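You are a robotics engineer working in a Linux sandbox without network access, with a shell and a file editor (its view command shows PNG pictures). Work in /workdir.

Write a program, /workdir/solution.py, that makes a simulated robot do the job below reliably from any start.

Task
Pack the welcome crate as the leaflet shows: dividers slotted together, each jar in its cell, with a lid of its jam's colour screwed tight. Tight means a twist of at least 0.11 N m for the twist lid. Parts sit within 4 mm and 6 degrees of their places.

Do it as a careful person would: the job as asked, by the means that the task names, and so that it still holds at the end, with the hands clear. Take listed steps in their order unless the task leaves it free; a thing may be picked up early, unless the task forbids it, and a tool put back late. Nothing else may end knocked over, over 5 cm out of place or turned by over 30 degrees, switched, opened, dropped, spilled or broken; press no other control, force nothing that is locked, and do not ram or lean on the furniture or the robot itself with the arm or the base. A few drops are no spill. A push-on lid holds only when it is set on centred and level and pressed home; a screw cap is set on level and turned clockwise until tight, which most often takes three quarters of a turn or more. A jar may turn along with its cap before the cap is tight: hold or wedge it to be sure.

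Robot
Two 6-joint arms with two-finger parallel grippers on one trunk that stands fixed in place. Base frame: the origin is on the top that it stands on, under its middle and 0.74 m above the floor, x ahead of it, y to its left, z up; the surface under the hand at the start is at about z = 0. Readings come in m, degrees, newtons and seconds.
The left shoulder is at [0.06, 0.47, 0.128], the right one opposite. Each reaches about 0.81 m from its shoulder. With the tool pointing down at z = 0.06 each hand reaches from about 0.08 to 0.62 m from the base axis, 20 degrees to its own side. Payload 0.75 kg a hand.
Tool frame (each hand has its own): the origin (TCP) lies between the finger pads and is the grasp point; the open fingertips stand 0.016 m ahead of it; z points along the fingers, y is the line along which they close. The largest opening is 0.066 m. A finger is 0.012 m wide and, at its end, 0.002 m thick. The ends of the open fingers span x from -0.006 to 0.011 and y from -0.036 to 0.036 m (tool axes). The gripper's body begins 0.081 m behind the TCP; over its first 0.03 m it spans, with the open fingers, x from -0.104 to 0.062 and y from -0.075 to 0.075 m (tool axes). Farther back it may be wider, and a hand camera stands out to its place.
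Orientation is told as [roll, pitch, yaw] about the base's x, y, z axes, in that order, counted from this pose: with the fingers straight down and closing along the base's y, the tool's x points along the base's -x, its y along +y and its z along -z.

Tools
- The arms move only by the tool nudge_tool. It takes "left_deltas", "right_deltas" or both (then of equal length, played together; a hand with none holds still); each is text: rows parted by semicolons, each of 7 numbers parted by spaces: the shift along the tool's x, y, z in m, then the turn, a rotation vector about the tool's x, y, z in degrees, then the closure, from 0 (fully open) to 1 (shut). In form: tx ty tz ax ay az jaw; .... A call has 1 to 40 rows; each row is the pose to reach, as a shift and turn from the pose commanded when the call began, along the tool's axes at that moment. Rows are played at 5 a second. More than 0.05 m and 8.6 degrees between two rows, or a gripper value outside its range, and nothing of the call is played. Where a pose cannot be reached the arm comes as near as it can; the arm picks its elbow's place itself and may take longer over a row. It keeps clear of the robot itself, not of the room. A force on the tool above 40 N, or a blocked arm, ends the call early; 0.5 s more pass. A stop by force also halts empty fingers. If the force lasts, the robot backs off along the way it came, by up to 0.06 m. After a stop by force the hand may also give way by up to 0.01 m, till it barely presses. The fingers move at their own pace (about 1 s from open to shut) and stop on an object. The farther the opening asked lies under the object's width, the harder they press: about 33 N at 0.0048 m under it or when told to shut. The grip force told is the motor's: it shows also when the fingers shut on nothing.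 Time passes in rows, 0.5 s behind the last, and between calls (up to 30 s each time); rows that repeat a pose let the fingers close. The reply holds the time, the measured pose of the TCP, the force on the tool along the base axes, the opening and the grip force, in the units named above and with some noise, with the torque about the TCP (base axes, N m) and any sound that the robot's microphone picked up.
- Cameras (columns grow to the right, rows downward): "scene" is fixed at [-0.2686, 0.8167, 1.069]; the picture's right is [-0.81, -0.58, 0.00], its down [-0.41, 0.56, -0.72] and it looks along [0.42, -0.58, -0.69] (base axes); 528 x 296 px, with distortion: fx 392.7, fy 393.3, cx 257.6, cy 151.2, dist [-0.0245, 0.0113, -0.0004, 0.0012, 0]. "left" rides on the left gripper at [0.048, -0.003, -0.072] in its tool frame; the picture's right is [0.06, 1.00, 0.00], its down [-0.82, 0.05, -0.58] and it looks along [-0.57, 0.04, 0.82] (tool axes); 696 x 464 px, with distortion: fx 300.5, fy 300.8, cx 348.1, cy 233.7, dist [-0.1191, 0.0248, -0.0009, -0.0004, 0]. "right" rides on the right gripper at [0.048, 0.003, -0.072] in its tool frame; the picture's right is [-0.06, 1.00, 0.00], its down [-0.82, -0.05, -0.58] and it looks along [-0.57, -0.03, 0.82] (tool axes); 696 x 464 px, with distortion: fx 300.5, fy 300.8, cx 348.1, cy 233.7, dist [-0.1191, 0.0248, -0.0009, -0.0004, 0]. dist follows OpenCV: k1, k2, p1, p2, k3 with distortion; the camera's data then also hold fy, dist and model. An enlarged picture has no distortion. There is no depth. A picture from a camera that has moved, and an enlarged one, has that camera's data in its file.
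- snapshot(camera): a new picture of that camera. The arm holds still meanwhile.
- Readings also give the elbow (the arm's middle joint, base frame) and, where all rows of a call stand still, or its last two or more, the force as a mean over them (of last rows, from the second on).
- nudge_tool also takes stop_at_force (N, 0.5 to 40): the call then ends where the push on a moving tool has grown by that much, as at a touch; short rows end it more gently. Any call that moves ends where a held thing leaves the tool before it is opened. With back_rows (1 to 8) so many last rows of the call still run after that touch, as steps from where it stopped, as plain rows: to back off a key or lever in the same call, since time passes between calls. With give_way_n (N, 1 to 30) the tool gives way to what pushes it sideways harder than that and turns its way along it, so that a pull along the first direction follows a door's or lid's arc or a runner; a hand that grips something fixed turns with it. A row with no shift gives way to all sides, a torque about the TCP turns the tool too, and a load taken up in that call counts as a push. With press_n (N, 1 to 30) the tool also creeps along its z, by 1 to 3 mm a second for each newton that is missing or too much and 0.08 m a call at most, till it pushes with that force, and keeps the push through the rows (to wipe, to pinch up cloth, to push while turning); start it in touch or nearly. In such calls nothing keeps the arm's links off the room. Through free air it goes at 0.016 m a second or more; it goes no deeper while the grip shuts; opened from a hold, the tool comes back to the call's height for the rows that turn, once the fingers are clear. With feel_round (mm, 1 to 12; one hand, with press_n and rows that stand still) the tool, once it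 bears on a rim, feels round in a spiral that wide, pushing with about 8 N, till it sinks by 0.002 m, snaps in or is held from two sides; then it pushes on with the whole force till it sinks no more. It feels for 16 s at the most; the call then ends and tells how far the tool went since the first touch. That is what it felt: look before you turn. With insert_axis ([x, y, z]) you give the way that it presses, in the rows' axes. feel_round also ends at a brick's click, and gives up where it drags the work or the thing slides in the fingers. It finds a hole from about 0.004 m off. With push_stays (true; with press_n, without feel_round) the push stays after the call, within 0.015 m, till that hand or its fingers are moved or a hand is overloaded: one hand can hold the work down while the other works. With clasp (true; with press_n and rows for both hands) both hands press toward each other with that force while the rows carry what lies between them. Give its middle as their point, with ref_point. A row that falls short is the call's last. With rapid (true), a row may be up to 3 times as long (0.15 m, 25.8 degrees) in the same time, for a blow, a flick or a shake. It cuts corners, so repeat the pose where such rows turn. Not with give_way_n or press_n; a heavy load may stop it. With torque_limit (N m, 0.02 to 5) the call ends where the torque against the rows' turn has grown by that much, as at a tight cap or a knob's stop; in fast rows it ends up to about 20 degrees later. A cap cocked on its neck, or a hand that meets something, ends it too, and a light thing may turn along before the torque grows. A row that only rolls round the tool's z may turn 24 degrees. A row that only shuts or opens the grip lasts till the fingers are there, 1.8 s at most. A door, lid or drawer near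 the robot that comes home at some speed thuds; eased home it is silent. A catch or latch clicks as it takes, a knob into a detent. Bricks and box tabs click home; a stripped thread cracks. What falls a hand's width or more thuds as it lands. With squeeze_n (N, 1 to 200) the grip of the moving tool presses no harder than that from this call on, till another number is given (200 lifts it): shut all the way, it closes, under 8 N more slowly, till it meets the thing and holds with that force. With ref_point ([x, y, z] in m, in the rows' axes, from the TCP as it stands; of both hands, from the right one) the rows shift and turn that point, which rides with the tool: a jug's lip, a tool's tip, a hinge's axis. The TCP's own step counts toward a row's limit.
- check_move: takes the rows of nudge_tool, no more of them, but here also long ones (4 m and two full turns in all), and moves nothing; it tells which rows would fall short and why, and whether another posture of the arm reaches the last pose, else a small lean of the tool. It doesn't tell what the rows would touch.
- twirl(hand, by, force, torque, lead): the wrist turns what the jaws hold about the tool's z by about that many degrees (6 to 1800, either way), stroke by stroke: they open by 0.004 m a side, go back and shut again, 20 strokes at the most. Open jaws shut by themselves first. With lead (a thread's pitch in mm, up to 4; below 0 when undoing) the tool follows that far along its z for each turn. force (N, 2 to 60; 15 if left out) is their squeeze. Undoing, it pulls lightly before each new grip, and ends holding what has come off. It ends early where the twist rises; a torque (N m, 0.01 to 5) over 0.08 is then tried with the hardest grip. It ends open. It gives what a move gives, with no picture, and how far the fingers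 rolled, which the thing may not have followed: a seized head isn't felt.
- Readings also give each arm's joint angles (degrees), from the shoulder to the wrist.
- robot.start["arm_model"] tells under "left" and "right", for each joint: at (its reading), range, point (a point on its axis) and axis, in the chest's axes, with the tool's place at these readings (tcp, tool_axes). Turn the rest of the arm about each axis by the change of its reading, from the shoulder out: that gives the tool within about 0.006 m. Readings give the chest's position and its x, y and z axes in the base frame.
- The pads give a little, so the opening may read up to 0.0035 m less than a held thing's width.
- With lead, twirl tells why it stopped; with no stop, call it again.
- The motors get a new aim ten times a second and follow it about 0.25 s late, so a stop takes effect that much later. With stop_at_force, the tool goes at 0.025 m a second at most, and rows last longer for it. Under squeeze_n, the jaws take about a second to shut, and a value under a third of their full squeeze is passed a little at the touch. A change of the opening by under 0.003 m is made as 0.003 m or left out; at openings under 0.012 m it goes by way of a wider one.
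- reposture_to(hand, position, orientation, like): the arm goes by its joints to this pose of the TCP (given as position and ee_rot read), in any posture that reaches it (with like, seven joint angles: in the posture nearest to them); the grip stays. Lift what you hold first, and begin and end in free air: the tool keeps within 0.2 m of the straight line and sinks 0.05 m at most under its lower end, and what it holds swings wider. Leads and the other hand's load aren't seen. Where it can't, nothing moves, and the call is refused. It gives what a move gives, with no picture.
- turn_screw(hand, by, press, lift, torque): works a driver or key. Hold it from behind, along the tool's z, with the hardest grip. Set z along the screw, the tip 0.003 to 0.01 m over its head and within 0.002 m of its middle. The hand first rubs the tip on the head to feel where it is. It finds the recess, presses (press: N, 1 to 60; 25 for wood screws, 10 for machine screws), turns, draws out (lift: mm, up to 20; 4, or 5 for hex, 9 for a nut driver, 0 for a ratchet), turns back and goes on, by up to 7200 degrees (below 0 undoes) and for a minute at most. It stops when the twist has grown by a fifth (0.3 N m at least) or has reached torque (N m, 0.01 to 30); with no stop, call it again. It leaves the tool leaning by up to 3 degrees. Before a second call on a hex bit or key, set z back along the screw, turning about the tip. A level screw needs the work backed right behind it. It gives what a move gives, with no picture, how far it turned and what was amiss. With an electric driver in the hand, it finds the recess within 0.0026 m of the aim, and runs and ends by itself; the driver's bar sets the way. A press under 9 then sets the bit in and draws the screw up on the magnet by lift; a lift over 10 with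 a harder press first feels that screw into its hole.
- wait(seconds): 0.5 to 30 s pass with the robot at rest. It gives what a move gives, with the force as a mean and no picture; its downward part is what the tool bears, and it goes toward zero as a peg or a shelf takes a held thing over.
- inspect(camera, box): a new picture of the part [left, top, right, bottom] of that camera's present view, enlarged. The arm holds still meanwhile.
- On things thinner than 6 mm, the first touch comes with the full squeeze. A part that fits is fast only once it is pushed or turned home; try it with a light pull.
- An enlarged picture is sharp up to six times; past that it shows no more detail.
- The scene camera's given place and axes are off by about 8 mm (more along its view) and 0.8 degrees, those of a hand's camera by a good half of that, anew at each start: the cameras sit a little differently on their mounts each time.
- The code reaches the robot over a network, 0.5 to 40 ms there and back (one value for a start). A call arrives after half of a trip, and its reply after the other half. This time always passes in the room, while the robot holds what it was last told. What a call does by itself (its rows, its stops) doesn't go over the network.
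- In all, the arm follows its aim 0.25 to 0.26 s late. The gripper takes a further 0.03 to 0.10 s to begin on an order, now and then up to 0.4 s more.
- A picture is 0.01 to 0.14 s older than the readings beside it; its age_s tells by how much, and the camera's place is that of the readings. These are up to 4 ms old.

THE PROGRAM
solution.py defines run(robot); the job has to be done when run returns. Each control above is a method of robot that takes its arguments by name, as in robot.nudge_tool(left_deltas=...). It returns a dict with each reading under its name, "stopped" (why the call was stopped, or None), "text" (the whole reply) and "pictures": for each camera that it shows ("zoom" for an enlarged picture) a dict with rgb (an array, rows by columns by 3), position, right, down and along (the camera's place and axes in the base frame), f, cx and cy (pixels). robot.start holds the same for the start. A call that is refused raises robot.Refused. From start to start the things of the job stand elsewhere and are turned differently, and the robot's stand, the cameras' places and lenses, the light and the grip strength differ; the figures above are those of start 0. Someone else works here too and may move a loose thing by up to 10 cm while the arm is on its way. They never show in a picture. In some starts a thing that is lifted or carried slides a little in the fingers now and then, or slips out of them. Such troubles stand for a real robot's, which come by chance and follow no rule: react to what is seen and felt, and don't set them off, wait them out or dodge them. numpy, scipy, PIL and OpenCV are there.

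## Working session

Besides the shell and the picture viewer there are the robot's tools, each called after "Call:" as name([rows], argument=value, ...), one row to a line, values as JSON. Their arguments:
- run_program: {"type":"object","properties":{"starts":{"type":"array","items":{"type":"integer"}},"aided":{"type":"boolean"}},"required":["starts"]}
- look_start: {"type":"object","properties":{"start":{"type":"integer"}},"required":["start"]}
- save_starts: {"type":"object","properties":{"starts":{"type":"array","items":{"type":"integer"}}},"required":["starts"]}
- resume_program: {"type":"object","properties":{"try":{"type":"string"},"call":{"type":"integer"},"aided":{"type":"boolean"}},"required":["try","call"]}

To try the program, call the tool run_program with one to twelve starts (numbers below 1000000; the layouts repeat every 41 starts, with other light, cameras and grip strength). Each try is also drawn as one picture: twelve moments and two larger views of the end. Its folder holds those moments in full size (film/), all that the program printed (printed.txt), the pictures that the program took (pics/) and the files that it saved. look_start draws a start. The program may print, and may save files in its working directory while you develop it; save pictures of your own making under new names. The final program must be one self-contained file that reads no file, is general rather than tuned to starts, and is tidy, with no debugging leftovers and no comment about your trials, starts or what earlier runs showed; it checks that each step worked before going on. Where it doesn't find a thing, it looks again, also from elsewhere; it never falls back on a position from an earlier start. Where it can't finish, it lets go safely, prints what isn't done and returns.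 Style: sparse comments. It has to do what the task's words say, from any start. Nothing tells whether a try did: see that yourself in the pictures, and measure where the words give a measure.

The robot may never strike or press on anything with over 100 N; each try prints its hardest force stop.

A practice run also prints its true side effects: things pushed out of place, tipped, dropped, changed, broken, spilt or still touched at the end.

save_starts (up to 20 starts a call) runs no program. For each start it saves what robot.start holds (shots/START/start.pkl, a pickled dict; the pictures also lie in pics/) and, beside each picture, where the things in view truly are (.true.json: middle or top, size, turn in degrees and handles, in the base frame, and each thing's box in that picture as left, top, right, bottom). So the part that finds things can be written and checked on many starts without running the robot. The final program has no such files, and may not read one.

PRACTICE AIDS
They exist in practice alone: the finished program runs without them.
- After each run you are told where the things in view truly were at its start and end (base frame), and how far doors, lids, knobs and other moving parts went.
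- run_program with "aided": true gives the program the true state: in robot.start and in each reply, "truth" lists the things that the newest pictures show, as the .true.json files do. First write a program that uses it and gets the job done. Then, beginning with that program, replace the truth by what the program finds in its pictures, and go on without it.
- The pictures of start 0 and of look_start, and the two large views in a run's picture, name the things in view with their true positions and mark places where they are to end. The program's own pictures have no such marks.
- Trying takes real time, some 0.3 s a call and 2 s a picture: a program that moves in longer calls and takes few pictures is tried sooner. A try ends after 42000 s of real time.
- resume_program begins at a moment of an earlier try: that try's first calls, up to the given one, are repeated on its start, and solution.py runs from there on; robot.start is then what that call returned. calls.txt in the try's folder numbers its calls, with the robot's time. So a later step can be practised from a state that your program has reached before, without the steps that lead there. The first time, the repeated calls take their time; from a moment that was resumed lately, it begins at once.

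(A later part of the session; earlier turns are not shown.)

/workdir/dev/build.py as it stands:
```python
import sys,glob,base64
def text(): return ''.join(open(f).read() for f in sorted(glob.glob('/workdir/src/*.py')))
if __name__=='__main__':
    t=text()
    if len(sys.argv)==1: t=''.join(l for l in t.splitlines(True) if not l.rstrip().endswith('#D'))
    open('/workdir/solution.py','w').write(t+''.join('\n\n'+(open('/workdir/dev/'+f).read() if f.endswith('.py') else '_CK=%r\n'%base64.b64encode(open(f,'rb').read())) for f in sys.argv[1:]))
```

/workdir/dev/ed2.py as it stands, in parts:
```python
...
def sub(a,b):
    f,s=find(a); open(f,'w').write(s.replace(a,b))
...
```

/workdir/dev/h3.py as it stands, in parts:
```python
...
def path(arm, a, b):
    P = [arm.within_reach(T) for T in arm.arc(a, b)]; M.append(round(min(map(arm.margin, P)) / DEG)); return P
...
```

```bash
cd /workdir && sed -n 1,300p src/70_handling.py
```

```text
# ---------------------------------------------------------------- taking and setting down

GRIP_WIDTH = {"jar": (38, 46), "tipped jar": (47, 55), "lid": (44, 51), "divider": (2, 8), "crate": (4, 10)}
RELEASE = {"jar": 0.054, "tipped jar": OPEN, "lid": 0.055, "divider": 0.022, "crate": 0.03}
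IN_HAND = np.array([3 * MM, 1 * MM, 2.5 * MM, 1 * DEG, 3 * DEG, 1 * DEG])
IN_PLANE = np.array([15 * MM, 0.3 * MM, 15 * MM, 0.1 * DEG, 15 * DEG, 0.1 * DEG])
IN_GUIDES = np.array([1 * MM, 1 * MM, 0.5 * MM, 0.2 * DEG, 0.2 * DEG, 3 * DEG])
HELD_OUT = np.array([4 * MM, 4 * MM, 4 * MM, 1 * DEG, 1 * DEG, 1 * DEG])
IN_CELL = np.array([3 * MM, 3 * MM, 1 * MM, 0.3 * DEG, 0.3 * DEG, 1])
LAG, SLIDE, GUIDED = 3.5 * MM, 20 * MM, {"jar": 12 * MM, "divider": 24 * MM}
NEAR_SEAT = {"jar": (25 * MM, 25 * MM), "divider": (25 * MM, 8 * MM)}
SEEKING = np.array([(0, 0, 0), (0, 1, 0), (0, -1, 0), (1, 0, 0), (-1, 0, 0)]) * MM
SEATED_LID, THREAD = FLOOR + JAR_HEIGHT - 6 * MM, MM / (130 * DEG)
TIGHT_TOP = FLOOR + JAR_HEIGHT + 3.5 * MM
JAR_TOP = np.r_[ring(JAR_RADIUS, 0.044)[0], ring(JAR_RADIUS, 0.054)[0], ring(LID_RADIUS, TIGHT_TOP)[0]]
SNUG, TIGHT = 0.06, ((3, 0.18), (6, 0.145), (9, 0.115))


class Handler(Planner):
    """The single moves of the job, each aimed by a fresh look."""

    def __init__(self, robot):
        super().__init__(robot)
        self.free_twist = dict.fromkeys(self.arms, 0.08)

    def lower(self, arm, poses):
        """Go down through the poses one by one; False where something holds the hand back."""
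        for T in poses:
            for _ in range(2):
                if not arm.follow([T]):
                    return False
                note("  lower", difference(arm.hand, T)[:3] * 1e3, "Fz", arm.value("force")[2])  #D
                if arm.hand[2, 3] - T[2, 3] < LAG:
                    break
            else:
                return False
        return True

    def touch_down(self, arm):
        """Sink until what the hand holds bears on something."""
        for _ in range(3):
            before = arm.hand
            if not arm.press([before] * 2, 4) or before[2, 3] - arm.hand[2, 3] < 0.7 * MM:
                break

    def rub_in(self, arm, goal):
        """Bear down lightly over goal and move from side to side; where the hand sinks, go on down."""
        level = raised(goal, arm.hand[2, 3] - goal[2, 3])
        for offset in SEEKING[1:] * 2:
            if not arm.follow([shifted(level, rz(yaw_and_swing(goal[:3, :3])[0]) @ offset)] * 2, -EZ * 5):
                return
            note("  rub", level[:3, :3].T @ difference(arm.hand, level)[:3] * 1e3, "F", arm.value("force"))  #D
            if level[2, 3] - arm.hand[2, 3] > 2.5 * MM:
                self.lower(arm, line(arm.hand, raised(arm.hand, goal[2, 3] - arm.hand[2, 3]), 0.008))
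                return

    def withdraw(self, arm, height):
        arm.follow(arm.rising(arm.hand, height))

    def locate(self, arm, thing):
        """Look from where the hand is, and from above if that tells too little."""
        before, back = thing.pose, arm.hand
        view = self.picture(arm)
        found = self.measure(view, thing)
        if found is None or thing.sightings[-1].doubt[:2].max() > 1.2 * MM:
            if not thing.shape.period:
                thing.missed += 1
                if thing.missed > 2 or shows_gone(view, thing):
                    self.lose(thing)
                raise Trouble(f"the {thing.colour} {thing.kind} does not show where it was")
            found = self.overview(arm, thing)[1]
            if apart(found, before) < 0.012:
                self.travel(arm, back)
        if norm(difference(found, before) * [1, 1, 0, 0, 0, 0.1]) > 0.012:
            raise Trouble(f"the {thing.kind} has been moved")
        thing.upturned = thing.kind == "lid" and shows_hollow(view, found)
        return found

    def grab(self, thing, grasp, kind, seat=np.eye(4)):
        """Close the fingers on a thing, or on its part at seat; the pose of what they hold."""
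        arm, local = grasp.arm, seat @ grasp.local
        self.tried.append(thing.pose @ local)
        self.make_way_for(arm)
        arm.jaw = 1 - grasp.opening / OPEN
        self.travel(arm, arm.within_reach(backed(thing.pose @ local, 0.08)))
        arm.follow(line(arm.hand, backed(self.locate(arm, thing) @ local, 0.035)))
        T = self.locate(arm, thing)
        if self.lower(arm, [backed(T @ local, depth) for depth in (0.024, 0.012, 0)]):
            arm.settle(T @ local)
            arm.grip(0)
            note("grab", kind, arm.name, grasp.lean, difference(T @ local, arm.hand)[:3] * 1e3, "width %.1f" % (arm.width * 1e3))  #D
            if GRIP_WIDTH[kind][0] < arm.width / MM < GRIP_WIDTH[kind][1]:
                return T @ seat
            arm.grip(grasp.opening)
        arm.follow(line(arm.hand, backed(arm.hand, 0.04)))
        raise Trouble(f"the fingers missed the {kind}")

    def lift(self, grasp, shape, T, height):
        arm = grasp.arm
        held = inverse(arm.hand) @ T
        held[1, 3] -= apply(held, grasp.point * [0, 0, 1])[1]
        grasp.shape, self.hold = shape, grasp
        arm.held_width, arm.load = arm.width, 1.8 * ("jar" in shape.kind)
        self.holding(held)
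        arm.follow([arm.within_reach(P) for P in line(arm.hand, raised(arm.hand, height), 0.01)])
        if shape.kind == "lid":
            self.follow_lid(self.picture(arm))

    def holding(self, held):
        self.hold.local = inverse(held)
        self.hold.arm.carried = apply(held, bulk(self.hold.shape))

    def follow_lid(self, view):
        """Keep track of a held lid, which may shift in the fingers; whether the picture shows it."""
        for depth in (0, 5 * MM, -5 * MM):
            guess = raised(inverse(self.hold.local), depth)
            sighting = Sighting(view.moved_to(np.eye(4)), self.hold.shape, guess, IN_HAND, 3 * MM)
            d = difference(sighting.pose, inverse(self.hold.local)); note("in hand", "%.2f %.2f" % (sighting.agrees, sighting.seen), d[:3] * 1e3, d[3:] / DEG, "w %.1f" % (view.opening * 1e3), true_hold(self, view))  #D
            if sighting.agrees > 0.55:
                self.holding(sighting.pose)
                return True
        return False

    def find_dropped_divider(self):
        """Look whether it has fallen back into its slot."""
        rack, slot = self.only("rack"), 1 - len(self.contents.dividers)
        single = Rack({slot: DIVIDER_PLACES[len(self.contents.dividers)][0]})
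        for arm in sorted(self.arms, key=lambda arm: norm(arm.shoulder - rack.place)):
            for T in self.overview_poses(arm, rack)[:2]:
                arm.jaw = 0.0
                self.travel(arm, T)
                sighting = Sighting(self.picture(arm), single, rack.pose, NEARBY, 8 * MM)
                note("dropped", sighting.agrees, sighting.seen, rack.miss(sighting.pose) * [1e3, 1e3, 1e3, 57, 57, 57])  #D
                if sighting.agrees > 0.6 and apart(sighting.pose, rack.pose) < 0.015:
                    return self.stock.holds.update(single.holds)
        raise Trouble("a divider has been dropped")

    def take_divider(self, place):
        if len(self.stock.holds) + len(self.contents.dividers) < len(DIVIDER_PLACES):
            self.find_dropped_divider()
        slot = max(self.stock.holds)
        shape, rack = Divider(self.stock.holds[slot]), self.only("rack")
        for grasp in self.divider_grasps(slot):
            T = rack.pose @ in_slot(slot) @ grasp.local
            if (self.placements(grasp, shape, self.crate.pose @ place, [self.crate], 0.07)
                    and self.allowed(grasp.arm, [backed(T, 0.06), T])):
                T = self.grab(rack, grasp, "divider", in_slot(slot))
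                del self.stock.holds[slot]
                self.world.move(rack, rack.pose)
                return self.lift(grasp, shape, T, 0.05)
        raise Trouble("no hand can bring the divider to the crate")

    def take(self, thing, grasp):
        T = self.grab(thing, grasp, thing.kind)
        self.world.retire(thing)
        self.room.vacate(thing.place)
        self.lift(grasp, thing.shape, T, 0.025)
        if thing.upturned:
            self.turn_over()

    def turn_over(self):
        """Pass the held lid to the other hand, for it to be put down the other way up."""
        self.hold.relay = True
        offer, taker = self.plan_handover()
        arms = [self.hold.arm, taker.arm]
        for arm in arms:
            self.park(arm)
        try:
            if arms[0].follow(arms[0].sweep(arms[0].hand, offer)):
                self.take_over(taker)
        finally:
            self.parked.clear()
            for arm in sorted(arms, key=lambda arm: arm.held_width):
                clear = backed(arm.hand, 0.04)
                arm.follow(line(arm.hand, clear, 0.01) + arm.sweep(clear, posture(arm, *PARK)))

    def take_over(self, grasp):
        giver, arm, shape = self.hold.arm, grasp.arm, self.hold.shape
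        arm.jaw, T = 0.0, self.held_pose() @ TURNED_OVER
        far, near = backed(T @ grasp.local, 0.08), backed(T @ grasp.local, 0.025)
        arm.follow(arm.sweep(arm.hand, far) + line(far, near, 0.015))
        sighting = Sighting(self.picture(arm), shape, T, HELD_OUT, 8 * MM)
        note("held out %.2f %.2f" % (sighting.agrees, sighting.seen), difference(sighting.pose, T) * [1e3, 1e3, 1e3, 57, 57, 57], T[:3, 3], giver.q / DEG, arm.q / DEG)  #D
        T = sighting.pose if sighting.agrees > 0.55 else T
        for depth in (0.012, 0):
            arm.settle(backed(T @ grasp.local, depth), MM)
        arm.grip(0)
        note("taken over", difference(T @ grasp.local, arm.hand)[:3] * 1e3, "width %.1f" % (arm.width * 1e3), arm.value("force"))  #D
        if not GRIP_WIDTH["lid"][0] < arm.width / MM < GRIP_WIDTH["lid"][1]:
            arm.grip(OPEN)
            raise Trouble("the other hand missed the lid")
        giver.empty()
        giver.grip(OPEN)
        grasp.relay = True
        self.lift(grasp, shape, T, 0)

    def take_tipped(self, thing):
        grasp = self.tipped_grasp(thing)
        self.take(thing, grasp)
        if grasp.lean:
            grasp.shape, grasp.local = Jar(thing.colour), inverse(TippedJar.upright) @ grasp.local

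    def let_go(self, height=0.03):
        arm = self.hold.arm
        arm.empty()
        arm.grip(max(RELEASE[self.hold.shape.kind], arm.width + 7.5 * MM))
        self.hold = None
        self.withdraw(arm, height)

    def held_pose(self):
        return self.hold.arm.hand @ inverse(self.hold.local)

    def rests_at(self, height):
        """The held thing bears on something this high, which tells how deep it lies in the fingers."""
        excess = self.held_pose()[2, 3] - height
        note("rests", excess * 1e3)  #D
        if abs(excess) < SLIDE:
            self.holding(inverse(self.hold.arm.hand) @ raised(self.held_pose(), -excess))

    def set_aside(self, takers, crate_way=()):
        """Stand the held thing on a free spot of the table."""
        hold, arm = self.hold, self.hold.arm
        T = self.spare_place(hold, hold.shape, takers, crate_way=crate_way)[0]
        if T is None:
            raise Trouble(f"there is no room to put the {hold.shape.kind} down")
        self.room.forget(T[:3, 3], 0.04, 1)
        T = self.placement(hold, hold.shape, T, (), 0.025)
        self.travel(arm, raised(T @ hold.local, 0.025))
        if hold.shape.kind == "lid":
            self.follow_lid(self.picture(arm))
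        self.lower(arm, [raised(T @ hold.local, height) for height in (0.016, 0.008, 0.002)])
        self.touch_down(arm)
        if self.held_pose()[2, 3] > 8 * MM:
            raise Trouble("something is in the way on the table")
        self.world.things.append(Thing(hold.shape, self.held_pose()))
        self.let_go()

    def drag(self, grasp, goal):
        """Slide the crate over the table by one of its walls."""
        arm, crate = grasp.arm, self.crate
        T = self.grab(crate, grasp, "crate")
        local = inverse(T) @ arm.hand
        if arm.follow([P @ local for P in line(T, goal, 0.008)]):
            arm.settle(goal @ local, 2 * MM, 2 * MM)
        T = arm.hand @ inverse(local)
        self.room.vacate(crate.place, 0.11)
        self.world.move(crate, flat(*T[:2, 3], yaw_of(T)))
        arm.grip(RELEASE["crate"])
        self.withdraw(arm, 0.04)
        arm.jaw = 0.0
        self.overview(arm, crate)

    def hover(self, place, rise, height):
        """Bring the held thing over its place in the crate; that place, as seen from there."""
        hold, arm, crate = self.hold, self.hold.arm, self.crate
        local = inverse(crate.pose) @ self.placement(hold, hold.shape, crate.pose @ place, [crate], rise)
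        self.tried.append(crate.pose @ local @ hold.local)
        self.travel(arm, arm.within_reach(raised(self.tried[-1], height)))
        return self.locate(arm, crate) @ local

    def guided(self):
        """Whether the held thing is so deep in the crate that it can be let go."""
        return self.held_pose()[2, 3] < FLOOR + GUIDED[self.hold.shape.kind]

    def confirm_seat(self, place):
        """Let go if the held thing has reached its place."""
        hold, arm, crate = self.hold, self.hold.arm, self.crate
        if self.guided():
            self.touch_down(arm)
            view = self.picture(arm)
            self.world.move(crate, crate.pose)
            found = self.measure(view, crate)
            seat = inverse(crate.pose if found is None else found) @ self.held_pose()
            note("seat", (seat - place)[:3, 3] * 1e3, "F", arm.value("force"))  #D
            if (abs(apply(inverse(place), seat[:3, 3])[:2]) < NEAR_SEAT[hold.shape.kind]).all():
                return self.let_go(0.05)
        hold.knocks += 1
        self.withdraw(arm, 0.08 - self.held_pose()[2, 3])
        raise Trouble(f"the {hold.shape.kind} did not go home")

    def level_divider(self, place):
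        """Stand the held divider on a wall: that sets it level and tells how deep it hangs."""
        hold, arm = self.hold, self.hold.arm
        for side in (1, -1):
            rim = pose(np.r_[side * place[:2, 1] * (CRATE_HALF - WALL / 2), CRATE_HEIGHT], place[:3, :3])
            if self.placements(hold, hold.shape, self.crate.pose @ rim, [self.crate], 0.03):
                T = self.hover(rim, 0.03, 0.035) @ hold.local
                self.lower(arm, [raised(T, height * MM) for height in (22, 14, 7, 2)])
                self.touch_down(arm)
                self.rests_at(CRATE_HEIGHT)
                return self.withdraw(arm, 0.03)

    def show_divider(self):
        """Hold the divider up to the other hand's camera, to see how it lies in the fingers."""
        hold, arm, viewer = self.hold, self.hold.arm, self.free_arms()[0]
        self.travel(arm, self.placement(hold, hold.shape, flat(0.3, 0, 0, 0.13), (), 0) @ hold.local)
        self.parked.discard(viewer)
        viewer.jaw = 0.0
```

```bash
cd /workdir && sed -n 300,562p src/70_handling.py; cat src/80_packer.py
```

```text
        viewer.jaw = 0.0
        self.go(viewer, pose((0.3, 0.2 * arm.side, 0.2), hand_down(-arm.side * np.pi / 2, 20 * DEG)))
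        view, T = self.picture(viewer), arm.hand @ inverse(hold.planned)
        clear = view.fill(view.open.copy(), apply(arm.hand, finger_sections(0.012).reshape(-1, 3)), 0)
        starts = [T @ pose(hold.point, ry(pitch * DEG)) @ pose(np.array([x, 0, z]) * MM - hold.point)
                  for x, z, pitch in product((-5, 5), (-3, -12), range(-18, 19, 9))]
        best = max((Sighting(view, hold.shape, T, IN_PLANE, 8 * MM, start, clear) for start in starts),
                   key=lambda sighting: sighting.agrees)
        d = difference(best.pose, T); note("shown", best.agrees, best.seen, d[:3] * 1e3, d[4] / DEG, best.doubt[[0, 2]] * 1e3, "TRUE", [(np.subtract(t["centre"], apply(best.pose, EZ * 0.019)) * 1e3, t["tilt"], tilt_of(best.pose) / DEG) for t in truth("divider") if t["centre"][2] > 0.08])  #D
        if best.agrees > 0.6:
            self.holding(inverse(arm.hand) @ best.pose)

    def insert_divider(self, place):
        """Dip one end in, bring it against the wall, level the divider and slide it down."""
        hold, arm = self.hold, self.hold.arm
        if hold.knocks:
            self.level_divider(place)
            self.show_divider()
        aside = self.crate.pose[:3, :3] @ place[:3, :3] @ SEEKING[max(hold.knocks - 1, 0) % len(SEEKING)] * 2
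        seat = shifted(self.hover(place, 0.07, 0.075), aside)

        def at(x, low, high, side):
            slope = ry(side * np.arcsin((high - low) * MM / hold.shape.length))
            return seat @ pose((side * x * MM, 0, (low + high) / 2 * MM - FLOOR), slope) @ hold.local

        dip = hold.shape.length / MM / 10
        side = max((1, -1), key=lambda side: arm.margin(at(-4, 56, 56 + dip, side)))
        first, *entry = [at(*step, side) for step in (
            (-4, 56, 56 + dip), (-4, 41, 41 + dip), (2, 41, 41 + dip), (2, 41, 41 + dip / 2), (2, 40, 40))]
        descent = [at(2, height, height, side) for height in (32, 24, 16, 8)]
        arm.follow(line(arm.hand, first))
        arm.settle(first)
        try:
            if self.lower(arm, entry) and not self.lower(arm, descent) and not self.guided():
                self.rub_in(arm, descent[-1])
            self.confirm_seat(place)
        except Slipped:
            self.let_go(0.05)
        return place @ flat(0, 0, np.pi * (seat[:3, 0] @ (self.crate.pose @ place)[:3, 0] < 0))

    def press_home(self, grasp, seat):
        """Press on the middle of a divider with the shut fingers; its pose in the crate after that."""
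        arm, R = grasp.arm, grasp.planned[:3, :3]
        tips = finger_sections(0)[:, 0].reshape(-1, 3) @ R.T
        for share in (0, 1 / 3, 1):
            spot = np.r_[grasp.point[:2] * share - tips[:, :2].mean(0), DIVIDER_HEIGHT - tips[:, 2].min()]
            local = seat @ pose(spot, R)
            if np.isfinite(self.rate(arm, self.crate.pose @ local, hand_points(0), [self.crate], 0.045)):
                break
        arm.jaw = 0.0
        T = self.overview(arm, self.crate)[1] @ local
        arm.jaw = 1.0
        self.travel(arm, raised(T, 0.045))
        arm.settle(raised(T, 0.042), upright=2 * MM)
        if not self.lower(arm, line(raised(T, 0.042), T, 0.007)):
            self.rub_in(arm, T)
        self.touch_down(arm)
        height = arm.hand[2, 3] - T[2, 3]
        note("pressed", difference(arm.hand, T)[:3] * 1e3, "F", arm.value("force"), true_crate())  #D
        self.withdraw(arm, 0.025)
        return raised(seat, height * (height > LAG))

    def insert_jar(self, cell):
        hold, arm = self.hold, self.hold.arm
        place = flat(*cell, 0, FLOOR)
        seat = self.hover(place, 0.05, 0.075) @ hold.local
        for offset in SEEKING * (2 + hold.knocks % 2 * 2):
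            T = shifted(seat, self.crate.pose[:3, :3] @ offset)
            arm.follow(line(arm.hand, raised(T, 0.048)))
            arm.settle(raised(T, 0.048), upright=2 * MM)
            self.lower(arm, [raised(T, height * MM) for height in (40, 32, 22, 11, 2)])
            if self.guided():
                break
            self.withdraw(arm, FLOOR + 0.048 - self.held_pose()[2, 3])
        self.confirm_seat(place)
        return place

    def aim_lid(self, cell, roll):
        """Look past the held lid at its jar; the pose in which the lid rests on the neck."""
        hold, arm = self.hold, self.hold.arm
        jar = self.crate.pose @ flat(*cell, 0, FLOOR)
        yaw = arm.heading(jar[:3, 3]) - roll - yaw_and_swing(hold.local[:3, :3])[0]
        points = np.r_[hand_points(arm.width), arm.carried]
        for extra in np.array([0, 70, 140]) * DEG:
            above = flat(*jar[:2, 3], yaw - extra, SEATED_LID + 0.05) @ hold.local
            looks = [arm.within_reach(above @ pose((-0.018, side * 0.058, 0))) for side in (1, -1)]
            looks = [(min(arm.margin(T), self.gap([T], points) * 5), T) for T in looks]
            for _, T in sorted((look for look in looks if look[0] > DEG), key=lambda look: -look[0]):
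                self.travel(arm, T)
                view = self.picture(arm)
                self.follow_lid(view)
                sighting = in_cell(view, Jar(jam_of(cell)), jar)
                if sighting.agrees > 0.7 and sighting.doubt[:2].max() < 1.2 * MM:
                    seat = flat(*apply(sighting.pose, EZ * JAR_HEIGHT)[:2], yaw, SEATED_LID)
                    return shifted(seat, SEEKING[hold.knocks % len(SEEKING)] * 1.5)
            self.overview(arm, self.crate)
            if apart(jar, self.crate.pose @ flat(*cell)) > 4 * MM:
                break
        raise Trouble("the jar does not show where it was")

    def set_on_neck(self, seat):
        hold, arm = self.hold, self.hold.arm
        arm.settle(raised(seat @ hold.local, 0.013), upright=2 * MM)
        self.lower(arm, [raised(seat @ hold.local, height * MM) for height in (8, 4, 0)])
        arm.press([seat @ hold.local] * 2, 4)
        if self.held_pose()[2, 3] > SEATED_LID + LAG:
            allowance = 4.5 * MM if self.follow_lid(self.picture(arm)) else 9 * MM
            if self.held_pose()[2, 3] > SEATED_LID + allowance:
                hold.knocks += 1
                self.withdraw(arm, 0.03)
                raise Trouble("the lid did not go onto the neck")
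        note("lid on", difference(self.held_pose(), seat)[:3] * 1e3, true_cell(self, apply(inverse(self.crate.pose), seat[:3, 3])[:2]))  #D
        if self.held_pose()[2, 3] > SEATED_LID + 2 * MM:
            self.rests_at(SEATED_LID)

    def screw_on(self, cell):
        """Set the lid on its jar and run it down, short of tight; its place in the crate and the angle."""
        hold, arm = self.hold, self.hold.arm
        first, last = self.free_rolls(arm, apply(self.crate.pose, (*cell, 0.083)))
        first = max(first, min(-132 * DEG, last - 255 * DEG))
        seat = self.aim_lid(cell, first)
        arm.follow(line(arm.hand, raised(seat @ hold.local, 0.013)))
        turns, twists = np.arange(6 * DEG, min(last - first, 255 * DEG), 6 * DEG), []
        with suppress(Slipped):
            self.set_on_neck(seat)
            for angles in np.array_split(turns, 6):
                moved = arm.press([seat @ flat(0, 0, -a, -a * THREAD) @ hold.local for a in angles], 5)
                twists.append(arm.twist())
                note("  run %.0f twist %.3f" % (angles[-1] / DEG, twists[-1]), arm.value("ft_torque")[2], difference(self.held_pose(), seat)[:3] * 1e3, "Fz", arm.value("force")[2], true_cell(self, cell))  #D
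                if not moved or twists[-1] > twists[0] + 0.07:
                    break
        self.free_twist[arm] = min(np.median(twists or 0.08), 0.08)
        self.let_go(SEATED_LID + 0.02 - self.held_pose()[2, 3])
        return apply(inverse(self.crate.pose), seat[:3, 3]), turns[-1] * len(twists) / 6

    def tighten(self, arm, centre, done):
        """Bear on the lid with the fingertips, so that the jar stays put, and twist it tight."""
        point = apply(self.crate.pose, centre) * [1, 1, 0] + EZ * (TIGHT_TOP + TIP)
        first, last = self.free_rolls(arm, point)
        first, force, twists = max(first, last - 200 * DEG), 12, []
        start = rolled_to(arm, point, first)
        for _ in range(6):
            arm.jaw = 1 - 0.037 / OPEN
            if apart(arm.hand, start) > 0.02 or arm.adrift:
                self.travel(arm, raised(start, 0.016))
            arm.follow(arm.arc(arm.hand, raised(start, 0.016)))
            arm.settle(raised(start, 0.009), upright=2 * MM)
            arm.follow([raised(start, 3 * MM), start])
            moved, roll = arm.press([start] * 2, force), first
            note("top", difference(arm.hand, start)[:3] * 1e3, "Fz", arm.value("force")[2], "w %.1f" % (arm.width * 1e3))  #D
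            on_top = abs(arm.hand[2, 3] - point[2]) < 4.5 * MM
            while moved and on_top and roll < last - 7 * DEG and not is_tight(twists):
                step = min((24 if done < 230 * DEG and not twists else 8) * DEG, last - roll)
                moved = arm.press([rolled_to(arm, point, roll + step * k / 2) for k in (1, 2, 2)], force)
                if moved:
                    roll, done = roll + step, done + step
                    twists.append(arm.twist() - self.free_twist[arm])
                    note("  tighten %.0f twist %.3f" % (done / DEG, twists[-1]), arm.value("ft_torque")[2], difference(arm.hand, start)[:3] * 1e3, "Fz", arm.value("force")[2], force, true_cell(self, apply(inverse(self.crate.pose), point)[:2]))  #D
                    if np.mean(twists[-2:]) < SNUG:
                        twists = []
                    if len(twists) > 2 and abs(arm.value("force")[2]) < 25:
                        force += 2 * (force < 15)
            self.withdraw(arm, 0.02)
            if is_tight(twists):
                return
            force = np.clip(force + (2 if moved else -3), 9, 18)
        raise Trouble("the lid would not go tight")

    def find_lid(self, arm, cell):
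        """Where in the crate the lid on this cell's jar lies; None if it is not there."""
        arm.jaw, centre = 0.0, None
        for choice in range(4):
            view, crate = self.overview(arm, self.crate, choice)
            offset = lid_offset(view, crate, cell, 0.5)
            if offset is not None:
                return np.r_[cell + offset, 0]
            if sits_at(view, Lid(jam_of(cell)), crate @ flat(*cell)):
                centre = np.r_[cell, 0]
        return centre

    def measure_packing(self):
        """How far each closed jar is from the middle of its cell, and how far each short divider is turned."""
        arm = min(self.arms, key=lambda arm: (arm in self.parked, norm(arm.shoulder - self.crate.place)))
        arm.jaw, offsets, skews = 0.0, {}, {}
        for choice in range(4):
            view, crate = self.overview(arm, self.crate, choice)
            clear = view.clear.copy()
            for cell in self.contents.lids:
                offset = lid_offset(view, crate, cell, 0.6 - 0.05 * choice)
                if offset is not None:
                    offsets.setdefault(cell, offset)
                view.fill(clear, apply(crate @ flat(*cell + offsets.get(cell, np.zeros(2))), JAR_TOP), 0)
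            for _, place in DIVIDER_PLACES[1:]:
                skew = divider_skew(view, crate @ place, clear)
                if skew is not None:
                    skews.setdefault(np.sign(place[0, 3]), skew)
            note("offsets", *[offsets[cell] * 1e3 if cell in offsets else None for cell in sorted(self.contents.lids)], [round(float(v) * 57.3, 1) for v in skews.values()], true_crate())  #D
            if len(offsets) == len(self.contents.lids) and (len(skews) == 2 or choice == 3):
                return offsets, skews
        raise Trouble("not every lid shows in its place")

    def slide_jar(self, cell, offset, goal):
        """Move a closed jar by its lid, from one offset in its cell to another."""
        seat = flat(*cell + offset, 0, TIGHT_TOP - LID_HEIGHT)
        grasp = self.packed_grasp(seat, goal - offset)
        T = self.grab(self.crate, grasp, "lid", seat) @ flat(*goal - offset) @ grasp.local
        grasp.arm.settle(raised(T, grasp.arm.hand[2, 3] - T[2, 3]), upright=2 * MM)
        note("centred", grasp.arm.name, grasp.lean, difference(grasp.arm.hand, T)[:3] * 1e3, "F", grasp.arm.value("force"))  #D
        grasp.arm.grip(grasp.opening)
        self.withdraw(grasp.arm, 0.025)


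def is_tight(twists):
    """Whether a turn has met a high twist; the more steps in a row met some, the less will do."""
    return any(len(twists) >= steps and np.mean(twists[-steps // 3 - 2:]) > twist for steps, twist in TIGHT)


def jam_of(cell):
    return next(jam for jam in JAMS if cell in CELLS[jam])


def shows_hollow(view, T):
    """Whether the lid at T lies open side up: it then has a light rim round a shaded ring."""
    rim, inside = (view.at(view.smooth, view.pixels(apply(T, ring(radius, LID_HEIGHT)[0]))).sum(-1)
                   for radius in (23 * MM, 19.5 * MM))
    note("hollow", np.percentile(rim / (inside + 1), [25, 50]))  #D
    return np.mean(rim > 1.12 * inside) > 0.7


def in_cell(view, jar, guess):
    return Sighting(view, jar, guess, IN_CELL, 4 * MM, clear=view.clear)


def lid_offset(view, crate, cell, agreement):
    seat = crate @ flat(*cell, 0, TIGHT_TOP - LID_HEIGHT)
    sighting = Sighting(view, PackedLid(jam_of(cell)), seat, IN_CELL * [1, 1, 0.3, 1, 1, 1], 5 * MM)
    if sighting.agrees > agreement and sighting.seen > 0.5:
        return apply(inverse(seat), sighting.pose[:3, 3])[:2]
    return None


def divider_skew(view, T, clear):
    sightings = [Sighting(view, DividerTop(SHORT), T, IN_GUIDES, 2 * MM, T @ flat(0, 0, yaw * DEG), clear)
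                 for yaw in (0, -4, 4, -7, 7)]
    best = max(sightings, key=lambda sighting: sighting.agrees * sighting.seen)
    return difference(best.pose, T)[5] if best.agrees > 0.5 and best.doubt[5] < 0.6 * DEG else None


def sits_at(view, shape, T):
    """Whether the picture shows this part packed, at T."""
    if shape.kind == "lid":
        rim = apply(T, ring(0.02, FLOOR + JAR_HEIGHT - T[2, 3])[0])
        shown = view.shows(rim)
        note("lid covers", view.likeness(shape.look, view.pixels(rim))[shown].mean())  #D
        return shown.sum() > 16 and view.likeness(shape.look, view.pixels(rim))[shown].mean() > 0.5
    if shape.kind == "jar":
        sighting = in_cell(view, shape, T)
        shown = sighting.agrees > 0.6 or shape.confirmed(view, sighting.pose)
    else:
        sighting = Sighting(view, DividerTop(shape.length), T, IN_GUIDES, 3 * MM)
        note("divider top", sighting.agrees, difference(sighting.pose, T)[[0, 1, 5]] * [1e3, 1e3, 57])  #D
        shown = sighting.agrees > 0.45 and abs(difference(sighting.pose, T)[5]) < 6 * DEG
    return shown and apart(sighting.pose, T) < 4.5 * MM


# ---------------------------------------------------------------- the job

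ATTEMPTS, PLAY, SKEW = 10, 2.6 * MM, 3.3 * DEG


class Packer(Handler):
    """Goes through the leaflet's steps, and takes up again any that did not work."""

    def __init__(self, robot):
        super().__init__(robot)
        self.staged_at = self.loose_lid = self.just_screwed = self.unchecked = None
        self.unfound, self.centred = [], False

    def open_cells(self, kind, jam):
        return [cell for cell in CELLS[jam] if cell not in getattr(self.contents, kind + "s")]

    def missing(self):
        names = [kind for kind in ("crate", "rack")[:1 + bool(self.stock.holds)] if not self.world.of(kind)]
        held = self.hold and (self.hold.shape.kind, self.hold.shape.colour)
        for kind, jam in product(("jar", "lid"), JAMS):
            known = self.world.of(kind, jam) + self.world.of(f"tipped {kind}", jam)
            if len(known) + (held in ((kind, jam), (f"tipped {kind}", jam))) < len(self.open_cells(kind, jam)):
                names.append(f"{jam} {kind}")
        return names

    def take_stock(self, needed):
        """Search for what is missing. A part that is needed only later does not hold up the job."""
        def wanted():
            return [name for name in self.missing() if name in ("crate", "rack", needed) or name not in self.unfound]

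        self.search(wanted)
        self.unfound = self.missing()
        if wanted():
            raise Trouble("not found: " + ", ".join(wanted()))

    def stage_crate(self):
        """Slide the crate to where the arms can work in it, unless it stands well enough."""
        crate = self.crate
        if self.staged_at is not None and norm(difference(crate.pose, self.staged_at) * [1, 1, 0, 0, 0, .1]) < 0.03:
            return
        if not self.contents.jars and len(self.contents.dividers) != 2:
            facings = np.array([crate.pose, crate.pose @ flat(0, 0, np.pi)])
            crate.pose = facings[self.staging_costs(facings).argmin()]
        plan = self.plan_drag()
        note("stage", crate.place, yaw_of(crate.pose) / DEG, self.staging_costs(crate.pose[None]), plan and (plan[0].arm.name, plan[1][:2, 3], yaw_of(plan[1]) / DEG, len(plan[2])))  #D
        if plan:
            grasp, goal, blockers = plan
            if blockers and self.hold:
                return
            for thing in blockers:
                self.take(thing, self.plan_round(thing))
                self.set_aside(self.arms, line(crate.pose, goal, 0.02))
            self.drag(grasp, goal)
        self.staged_at = crate.pose

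    def pack_divider(self, place):
        if not self.hold:
            self.take_divider(place)
        self.unchecked = self.hold, self.insert_divider(place)
        self.contents.dividers.append(place)

    def fetch(self, kind, jam):
        """Get a jar or lid into a hand that can bring it to a cell; that cell."""
        for turns in range(6):
            if self.hold:
                shape = self.hold.shape
                wanted = (shape.kind, shape.colour) == (kind, jam)
                cells = sorted(self.open_cells(kind, jam), key=lambda cell: cell != self.hold.cell)
                direct = wanted and (turns > 2 or not self.hold.relay)
                if direct and np.isfinite(self.delivery_cost(self.hold, shape, cells[0])):
                    return cells[0]
                self.set_aside(self.takers(cells[0]) if wanted else self.arms)
            if self.world.of("tipped jar"):
                self.take_tipped(self.only("tipped jar"))
                continue
            costs = self.pairing_costs(self.crate.pose[None], kind, jam)
            pairs = min(costs, key=lambda pairs: costs[pairs][0])
            thing, cell = max(pairs, key=lambda pair: self.world.things.index(pair[0]))
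            self.take(thing, self.plan_round(thing, cell))
        raise Trouble(f"no hand can bring the {jam} {kind} to its cell")

    def pack_jar(self, jam):
        cell = self.fetch("jar", jam)
        self.unchecked = self.hold, self.insert_jar(cell)
        self.contents.jars.append(cell)

    def pack_lid(self, jam):
        cell = self.fetch("lid", jam)
        grasp = self.hold
        self.just_screwed = grasp.arm, *self.screw_on(cell)
        self.loose_lid, self.unchecked = cell, (grasp, flat(*cell))
        self.contents.lids.append(cell)

    def tighten_lid(self):
        """Go on with the hand that set the lid on; if that fails, look again, with the hands in turn."""
        start, self.just_screwed = self.just_screwed, None
        if not start:
            arm = max(self.takers(self.loose_lid), key=lambda arm: arm in self.parked)
            start = arm, self.find_lid(arm, self.loose_lid), 180 * DEG
        if start[1] is not None:
            self.tighten(*start)
        self.loose_lid = None

    def check(self):
        """Look whether the part put in last sits in its place, and take it up again if not."""
        grasp, seat = self.unchecked
        shape = grasp.shape
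        if shape.kind == "divider":
            seat = self.press_home(grasp, seat)
        grasp.arm.jaw = 0.0
        looks = (self.overview(grasp.arm, self.crate, choice) for choice in range(4))
        sits = seat[2, 3] < FLOOR + LAG and any(sits_at(view, shape, crate @ seat) for view, crate in looks)
        if not sits and shape.kind == "divider":
            grasp.local, grasp.knocks = grasp.planned, grasp.knocks + 1
            self.lift(grasp, shape, self.grab(self.crate, grasp, "divider", seat), 0.075)
        self.unchecked = None
        if not sits:
            getattr(self.contents, shape.kind + "s").pop()
            self.room.forget(self.crate.place, 0.3, 30)
            raise Trouble(f"the {shape.kind} does not sit in its place")

    def centre_jars(self):
        """Tightening may have pushed jars aside. A skewed divider is pushed straight with a middle jar."""
        for _ in range(4):
            offsets, skews = self.measure_packing()
            goals = {cell: np.zeros(2) for cell, offset in offsets.items() if norm(offset) > PLAY}
            for side, skew in skews.items():
                if abs(skew) > SKEW:
                    goals[0, side * np.sign(skew) * PITCH / 2] = np.array([side * 1.2 * MM, 0])
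            self.centred = not goals
            if self.centred:
                return
            for cell, goal in goals.items():
                self.slide_jar(cell, offsets[cell], goal)
        raise Trouble("a jar or divider does not stay in its place")

    def steps(self):
        """What is left to do, in the leaflet's order."""
        steps = [("tightening the lid", self.tighten_lid)] * bool(self.loose_lid)
        steps += [("checking the last part", self.check)] * bool(self.unchecked)
        steps += [("long divider" if length == LONG else "short divider", self.pack_divider, place)
                  for length, place in DIVIDER_PLACES[len(self.contents.dividers):]]
        steps += [(f"{jam} jar", self.pack_jar, jam) for jam in JAMS for _ in self.open_cells("jar", jam)]
        steps += [(f"{jam} lid", self.pack_lid, jam) for jam in JAMS for _ in self.open_cells("lid", jam)]
        return steps + [("centring the jars", self.centre_jars)] * (not self.centred)

    def attempt(self, name, step, *arguments):
        try:
            step(*arguments)
            return True
        except (Trouble, ValueError, LookupError, cv2.error) as trouble:
            print(f"{name}: {trouble}")
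            note("TROUBLE", name, trouble, "" if isinstance(trouble, Trouble) else traceback.format_exc())  #D
            self.staged_at = None
            if self.hold and not self.hold.arm.held_width:
                self.room.forget(self.hold.arm.hand[:3, 3], 0.2, 30)
                self.hold = None
            return False

    def advance(self, name, step, *arguments):
        self.take_stock(name)
        if not self.unchecked:
            self.stage_crate()
        step(*arguments)

    def pack(self):
        failures, left = 0, len(self.steps())
        while self.steps() and failures < ATTEMPTS:
            name, *step = self.steps()[0]
            note("=====", name, "t", self.link.last["clock"]); self.unchecked or checkpoint(self)  #D
            failures += not self.attempt(name, self.advance, name, *step)
            if len(self.steps()) < left:
                note("done", true_crate())  #D
                failures, left, self.tried = 0, len(self.steps()), []

    def finish(self):
        """Put down what is still held, and take the hands away."""
        for _ in range(5):
            if self.hold:
                self.attempt("putting down", self.set_aside, self.arms)
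        for arm in self.arms:
            self.attempt("parking", self.park, arm)


def run(robot):
    packer = Packer(robot)
    if any(packer.attempt("looking round", packer.survey) for _ in range(2)):
        packer.pack()
    packer.finish()
    undone = [name for name, *_ in packer.steps()]
    print("Not done: " + ", ".join(undone) if undone else "The crate is packed.")
```

```bash
cd /workdir && cat dev/ed2.py && python - <<'E'
import sys
sys.path.insert(0,'dev')
from ed2 import sub
sub("    inward, outward, least = (2, 5, 10, 16), (3, 5, 7), 0.7\n","    inward, outward, least, agreement = (2, 5, 10, 16), (3, 5, 7), 0.7, 0.6\n")
E
python dev/build.py && python -m py_compile solution.py && python dev/lint.py; grep -n -i -E "note\(|truth|#D|checkpoint|traceback|open\(|pickle" solution.py; wc -l solution.py; diff bak/052/solution.py solution.py; mkdir -p bak/057 && cp -r src solution.py bak/057/
```

```text
import glob
def find(a):
    hits=[f for f in glob.glob('/workdir/src/*.py') if a in open(f).read()]
    assert len(hits)==1 and open(hits[0]).read().count(a)==1,(a,hits)
    return hits[0],open(hits[0]).read()
def sub(a,b):
    f,s=find(a); open(f,'w').write(s.replace(a,b))
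def between(a,b,new):
    f,s=find(a); i=s.index(a); j=s.index(b,i); open(f,'w').write(s[:i]+new+s[j:])
unused top run 2487
unused local confirmed view 631
unused local confirmed T 631
unused local outline eye 752
longest [(113, 1184), (114, 1127), (114, 1656), (114, 1731), (115, 1573), (115, 1596), (115, 1719), (116, 2345), (117, 913), (117, 2335), (118, 1567), (119, 1721)]
2493 solution.py
370a371,375
>     def sweep(self, start, goal):
>         """Poses from start to goal on which all joints turn evenly."""
>         a, b = self.joints_for(start), self.joints_for(goal)
>         return [self.hand_at(q) for q in np.linspace(a, b, int(abs(b - a).sum() / (10 * DEG)) + 2)[1:]]
> 
632c637
<     inward, outward, least = (2, 5, 10, 16), (3, 5, 7), 0.7
---
>     inward, outward, least, agreement = (2, 5, 10, 16), (3, 5, 7), 0.7, 0.6
967c972
<         self.anchor, self.missed = None, 0
---
>         self.anchor, self.missed, self.upturned = None, 0, False
1464a1470
> TURNED_OVER = pose(EZ * LID_HEIGHT, rx(np.pi))
1584a1591,1606
>     def plan_handover(self):
>         """Where to hold a lid out on edge, and the other hand's grasp of it from the opposite side."""
>         giver, arm, options = self.hold, self.free_arms()[0], []
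>         across = np.pi / 2 - yaw_and_swing(giver.planned[:3, :3])[0]
>         takers = [Grasp(arm, EZ * 0.0085, across + yaw, 0, OPEN, 0.5 * MM) for yaw in (0, np.pi)]
>         for x, z, slope, roll, taker in product((.25, .32, .39), (.25, .3, .35), (70, 90, 110), YAWS[::2], takers):
>             T = pose((x, 0, z), rx(giver.arm.side * slope * DEG) @ rz(roll))
>             offer, take = T @ giver.local, T @ TURNED_OVER @ taker.local
>             margin = min(giver.arm.margin(offer), giver.arm.margin(backed(offer, 0.04)),
>                          arm.margin(take), arm.margin(backed(take, 0.08)))
>             if margin > 2 * DEG and self.gap([offer, take], hand_points(OPEN)) > 0.05:
>                 options.append((min(margin, 20 * DEG) - z, offer, taker))
>         if not options:
>             raise Trouble("the hands cannot meet")
>         return max(options, key=lambda option: option[0])[1:]
> 
1749a1772
> HELD_OUT = np.array([4 * MM, 4 * MM, 4 * MM, 1 * DEG, 1 * DEG, 1 * DEG])
1814a1838
>         thing.upturned = thing.kind == "lid" and shows_hollow(view, found)
1892a1917,1952
>         if thing.upturned:
>             self.turn_over()
> 
>     def turn_over(self):
>         """Pass the held lid to the other hand, for it to be put down the other way up."""
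>         self.hold.relay = True
>         offer, taker = self.plan_handover()
>         arms = [self.hold.arm, taker.arm]
>         for arm in arms:
>             self.park(arm)
>         try:
>             if arms[0].follow(arms[0].sweep(arms[0].hand, offer)):
>                 self.take_over(taker)
>         finally:
>             self.parked.clear()
>             for arm in sorted(arms, key=lambda arm: arm.held_width):
>                 clear = backed(arm.hand, 0.04)
>                 arm.follow(line(arm.hand, clear, 0.01) + arm.sweep(clear, posture(arm, *PARK)))
> 
>     def take_over(self, grasp):
>         giver, arm, shape = self.hold.arm, grasp.arm, self.hold.shape
>         arm.jaw, T = 0.0, self.held_pose() @ TURNED_OVER
>         far, near = backed(T @ grasp.local, 0.08), backed(T @ grasp.local, 0.025)
>         arm.follow(arm.sweep(arm.hand, far) + line(far, near, 0.015))
>         sighting = Sighting(self.picture(arm), shape, T, HELD_OUT, 8 * MM)
>         T = sighting.pose if sighting.agrees > 0.55 else T
>         for depth in (0.012, 0):
>             arm.settle(backed(T @ grasp.local, depth), MM)
>         arm.grip(0)
>         if not GRIP_WIDTH["lid"][0] < arm.width / MM < GRIP_WIDTH["lid"][1]:
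>             arm.grip(OPEN)
>             raise Trouble("the other hand missed the lid")
>         giver.empty()
>         giver.grip(OPEN)
>         grasp.relay = True
>         self.lift(grasp, shape, T, 0)
2203a2264,2270
> 
> 
> def shows_hollow(view, T):
>     """Whether the lid at T lies open side up: it then has a light rim round a shaded ring."""
>     rim, inside = (view.at(view.smooth, view.pixels(apply(T, ring(radius, LID_HEIGHT)[0]))).sum(-1)
>                    for radius in (23 * MM, 19.5 * MM))
>     return np.mean(rim > 1.12 * inside) > 0.7
```

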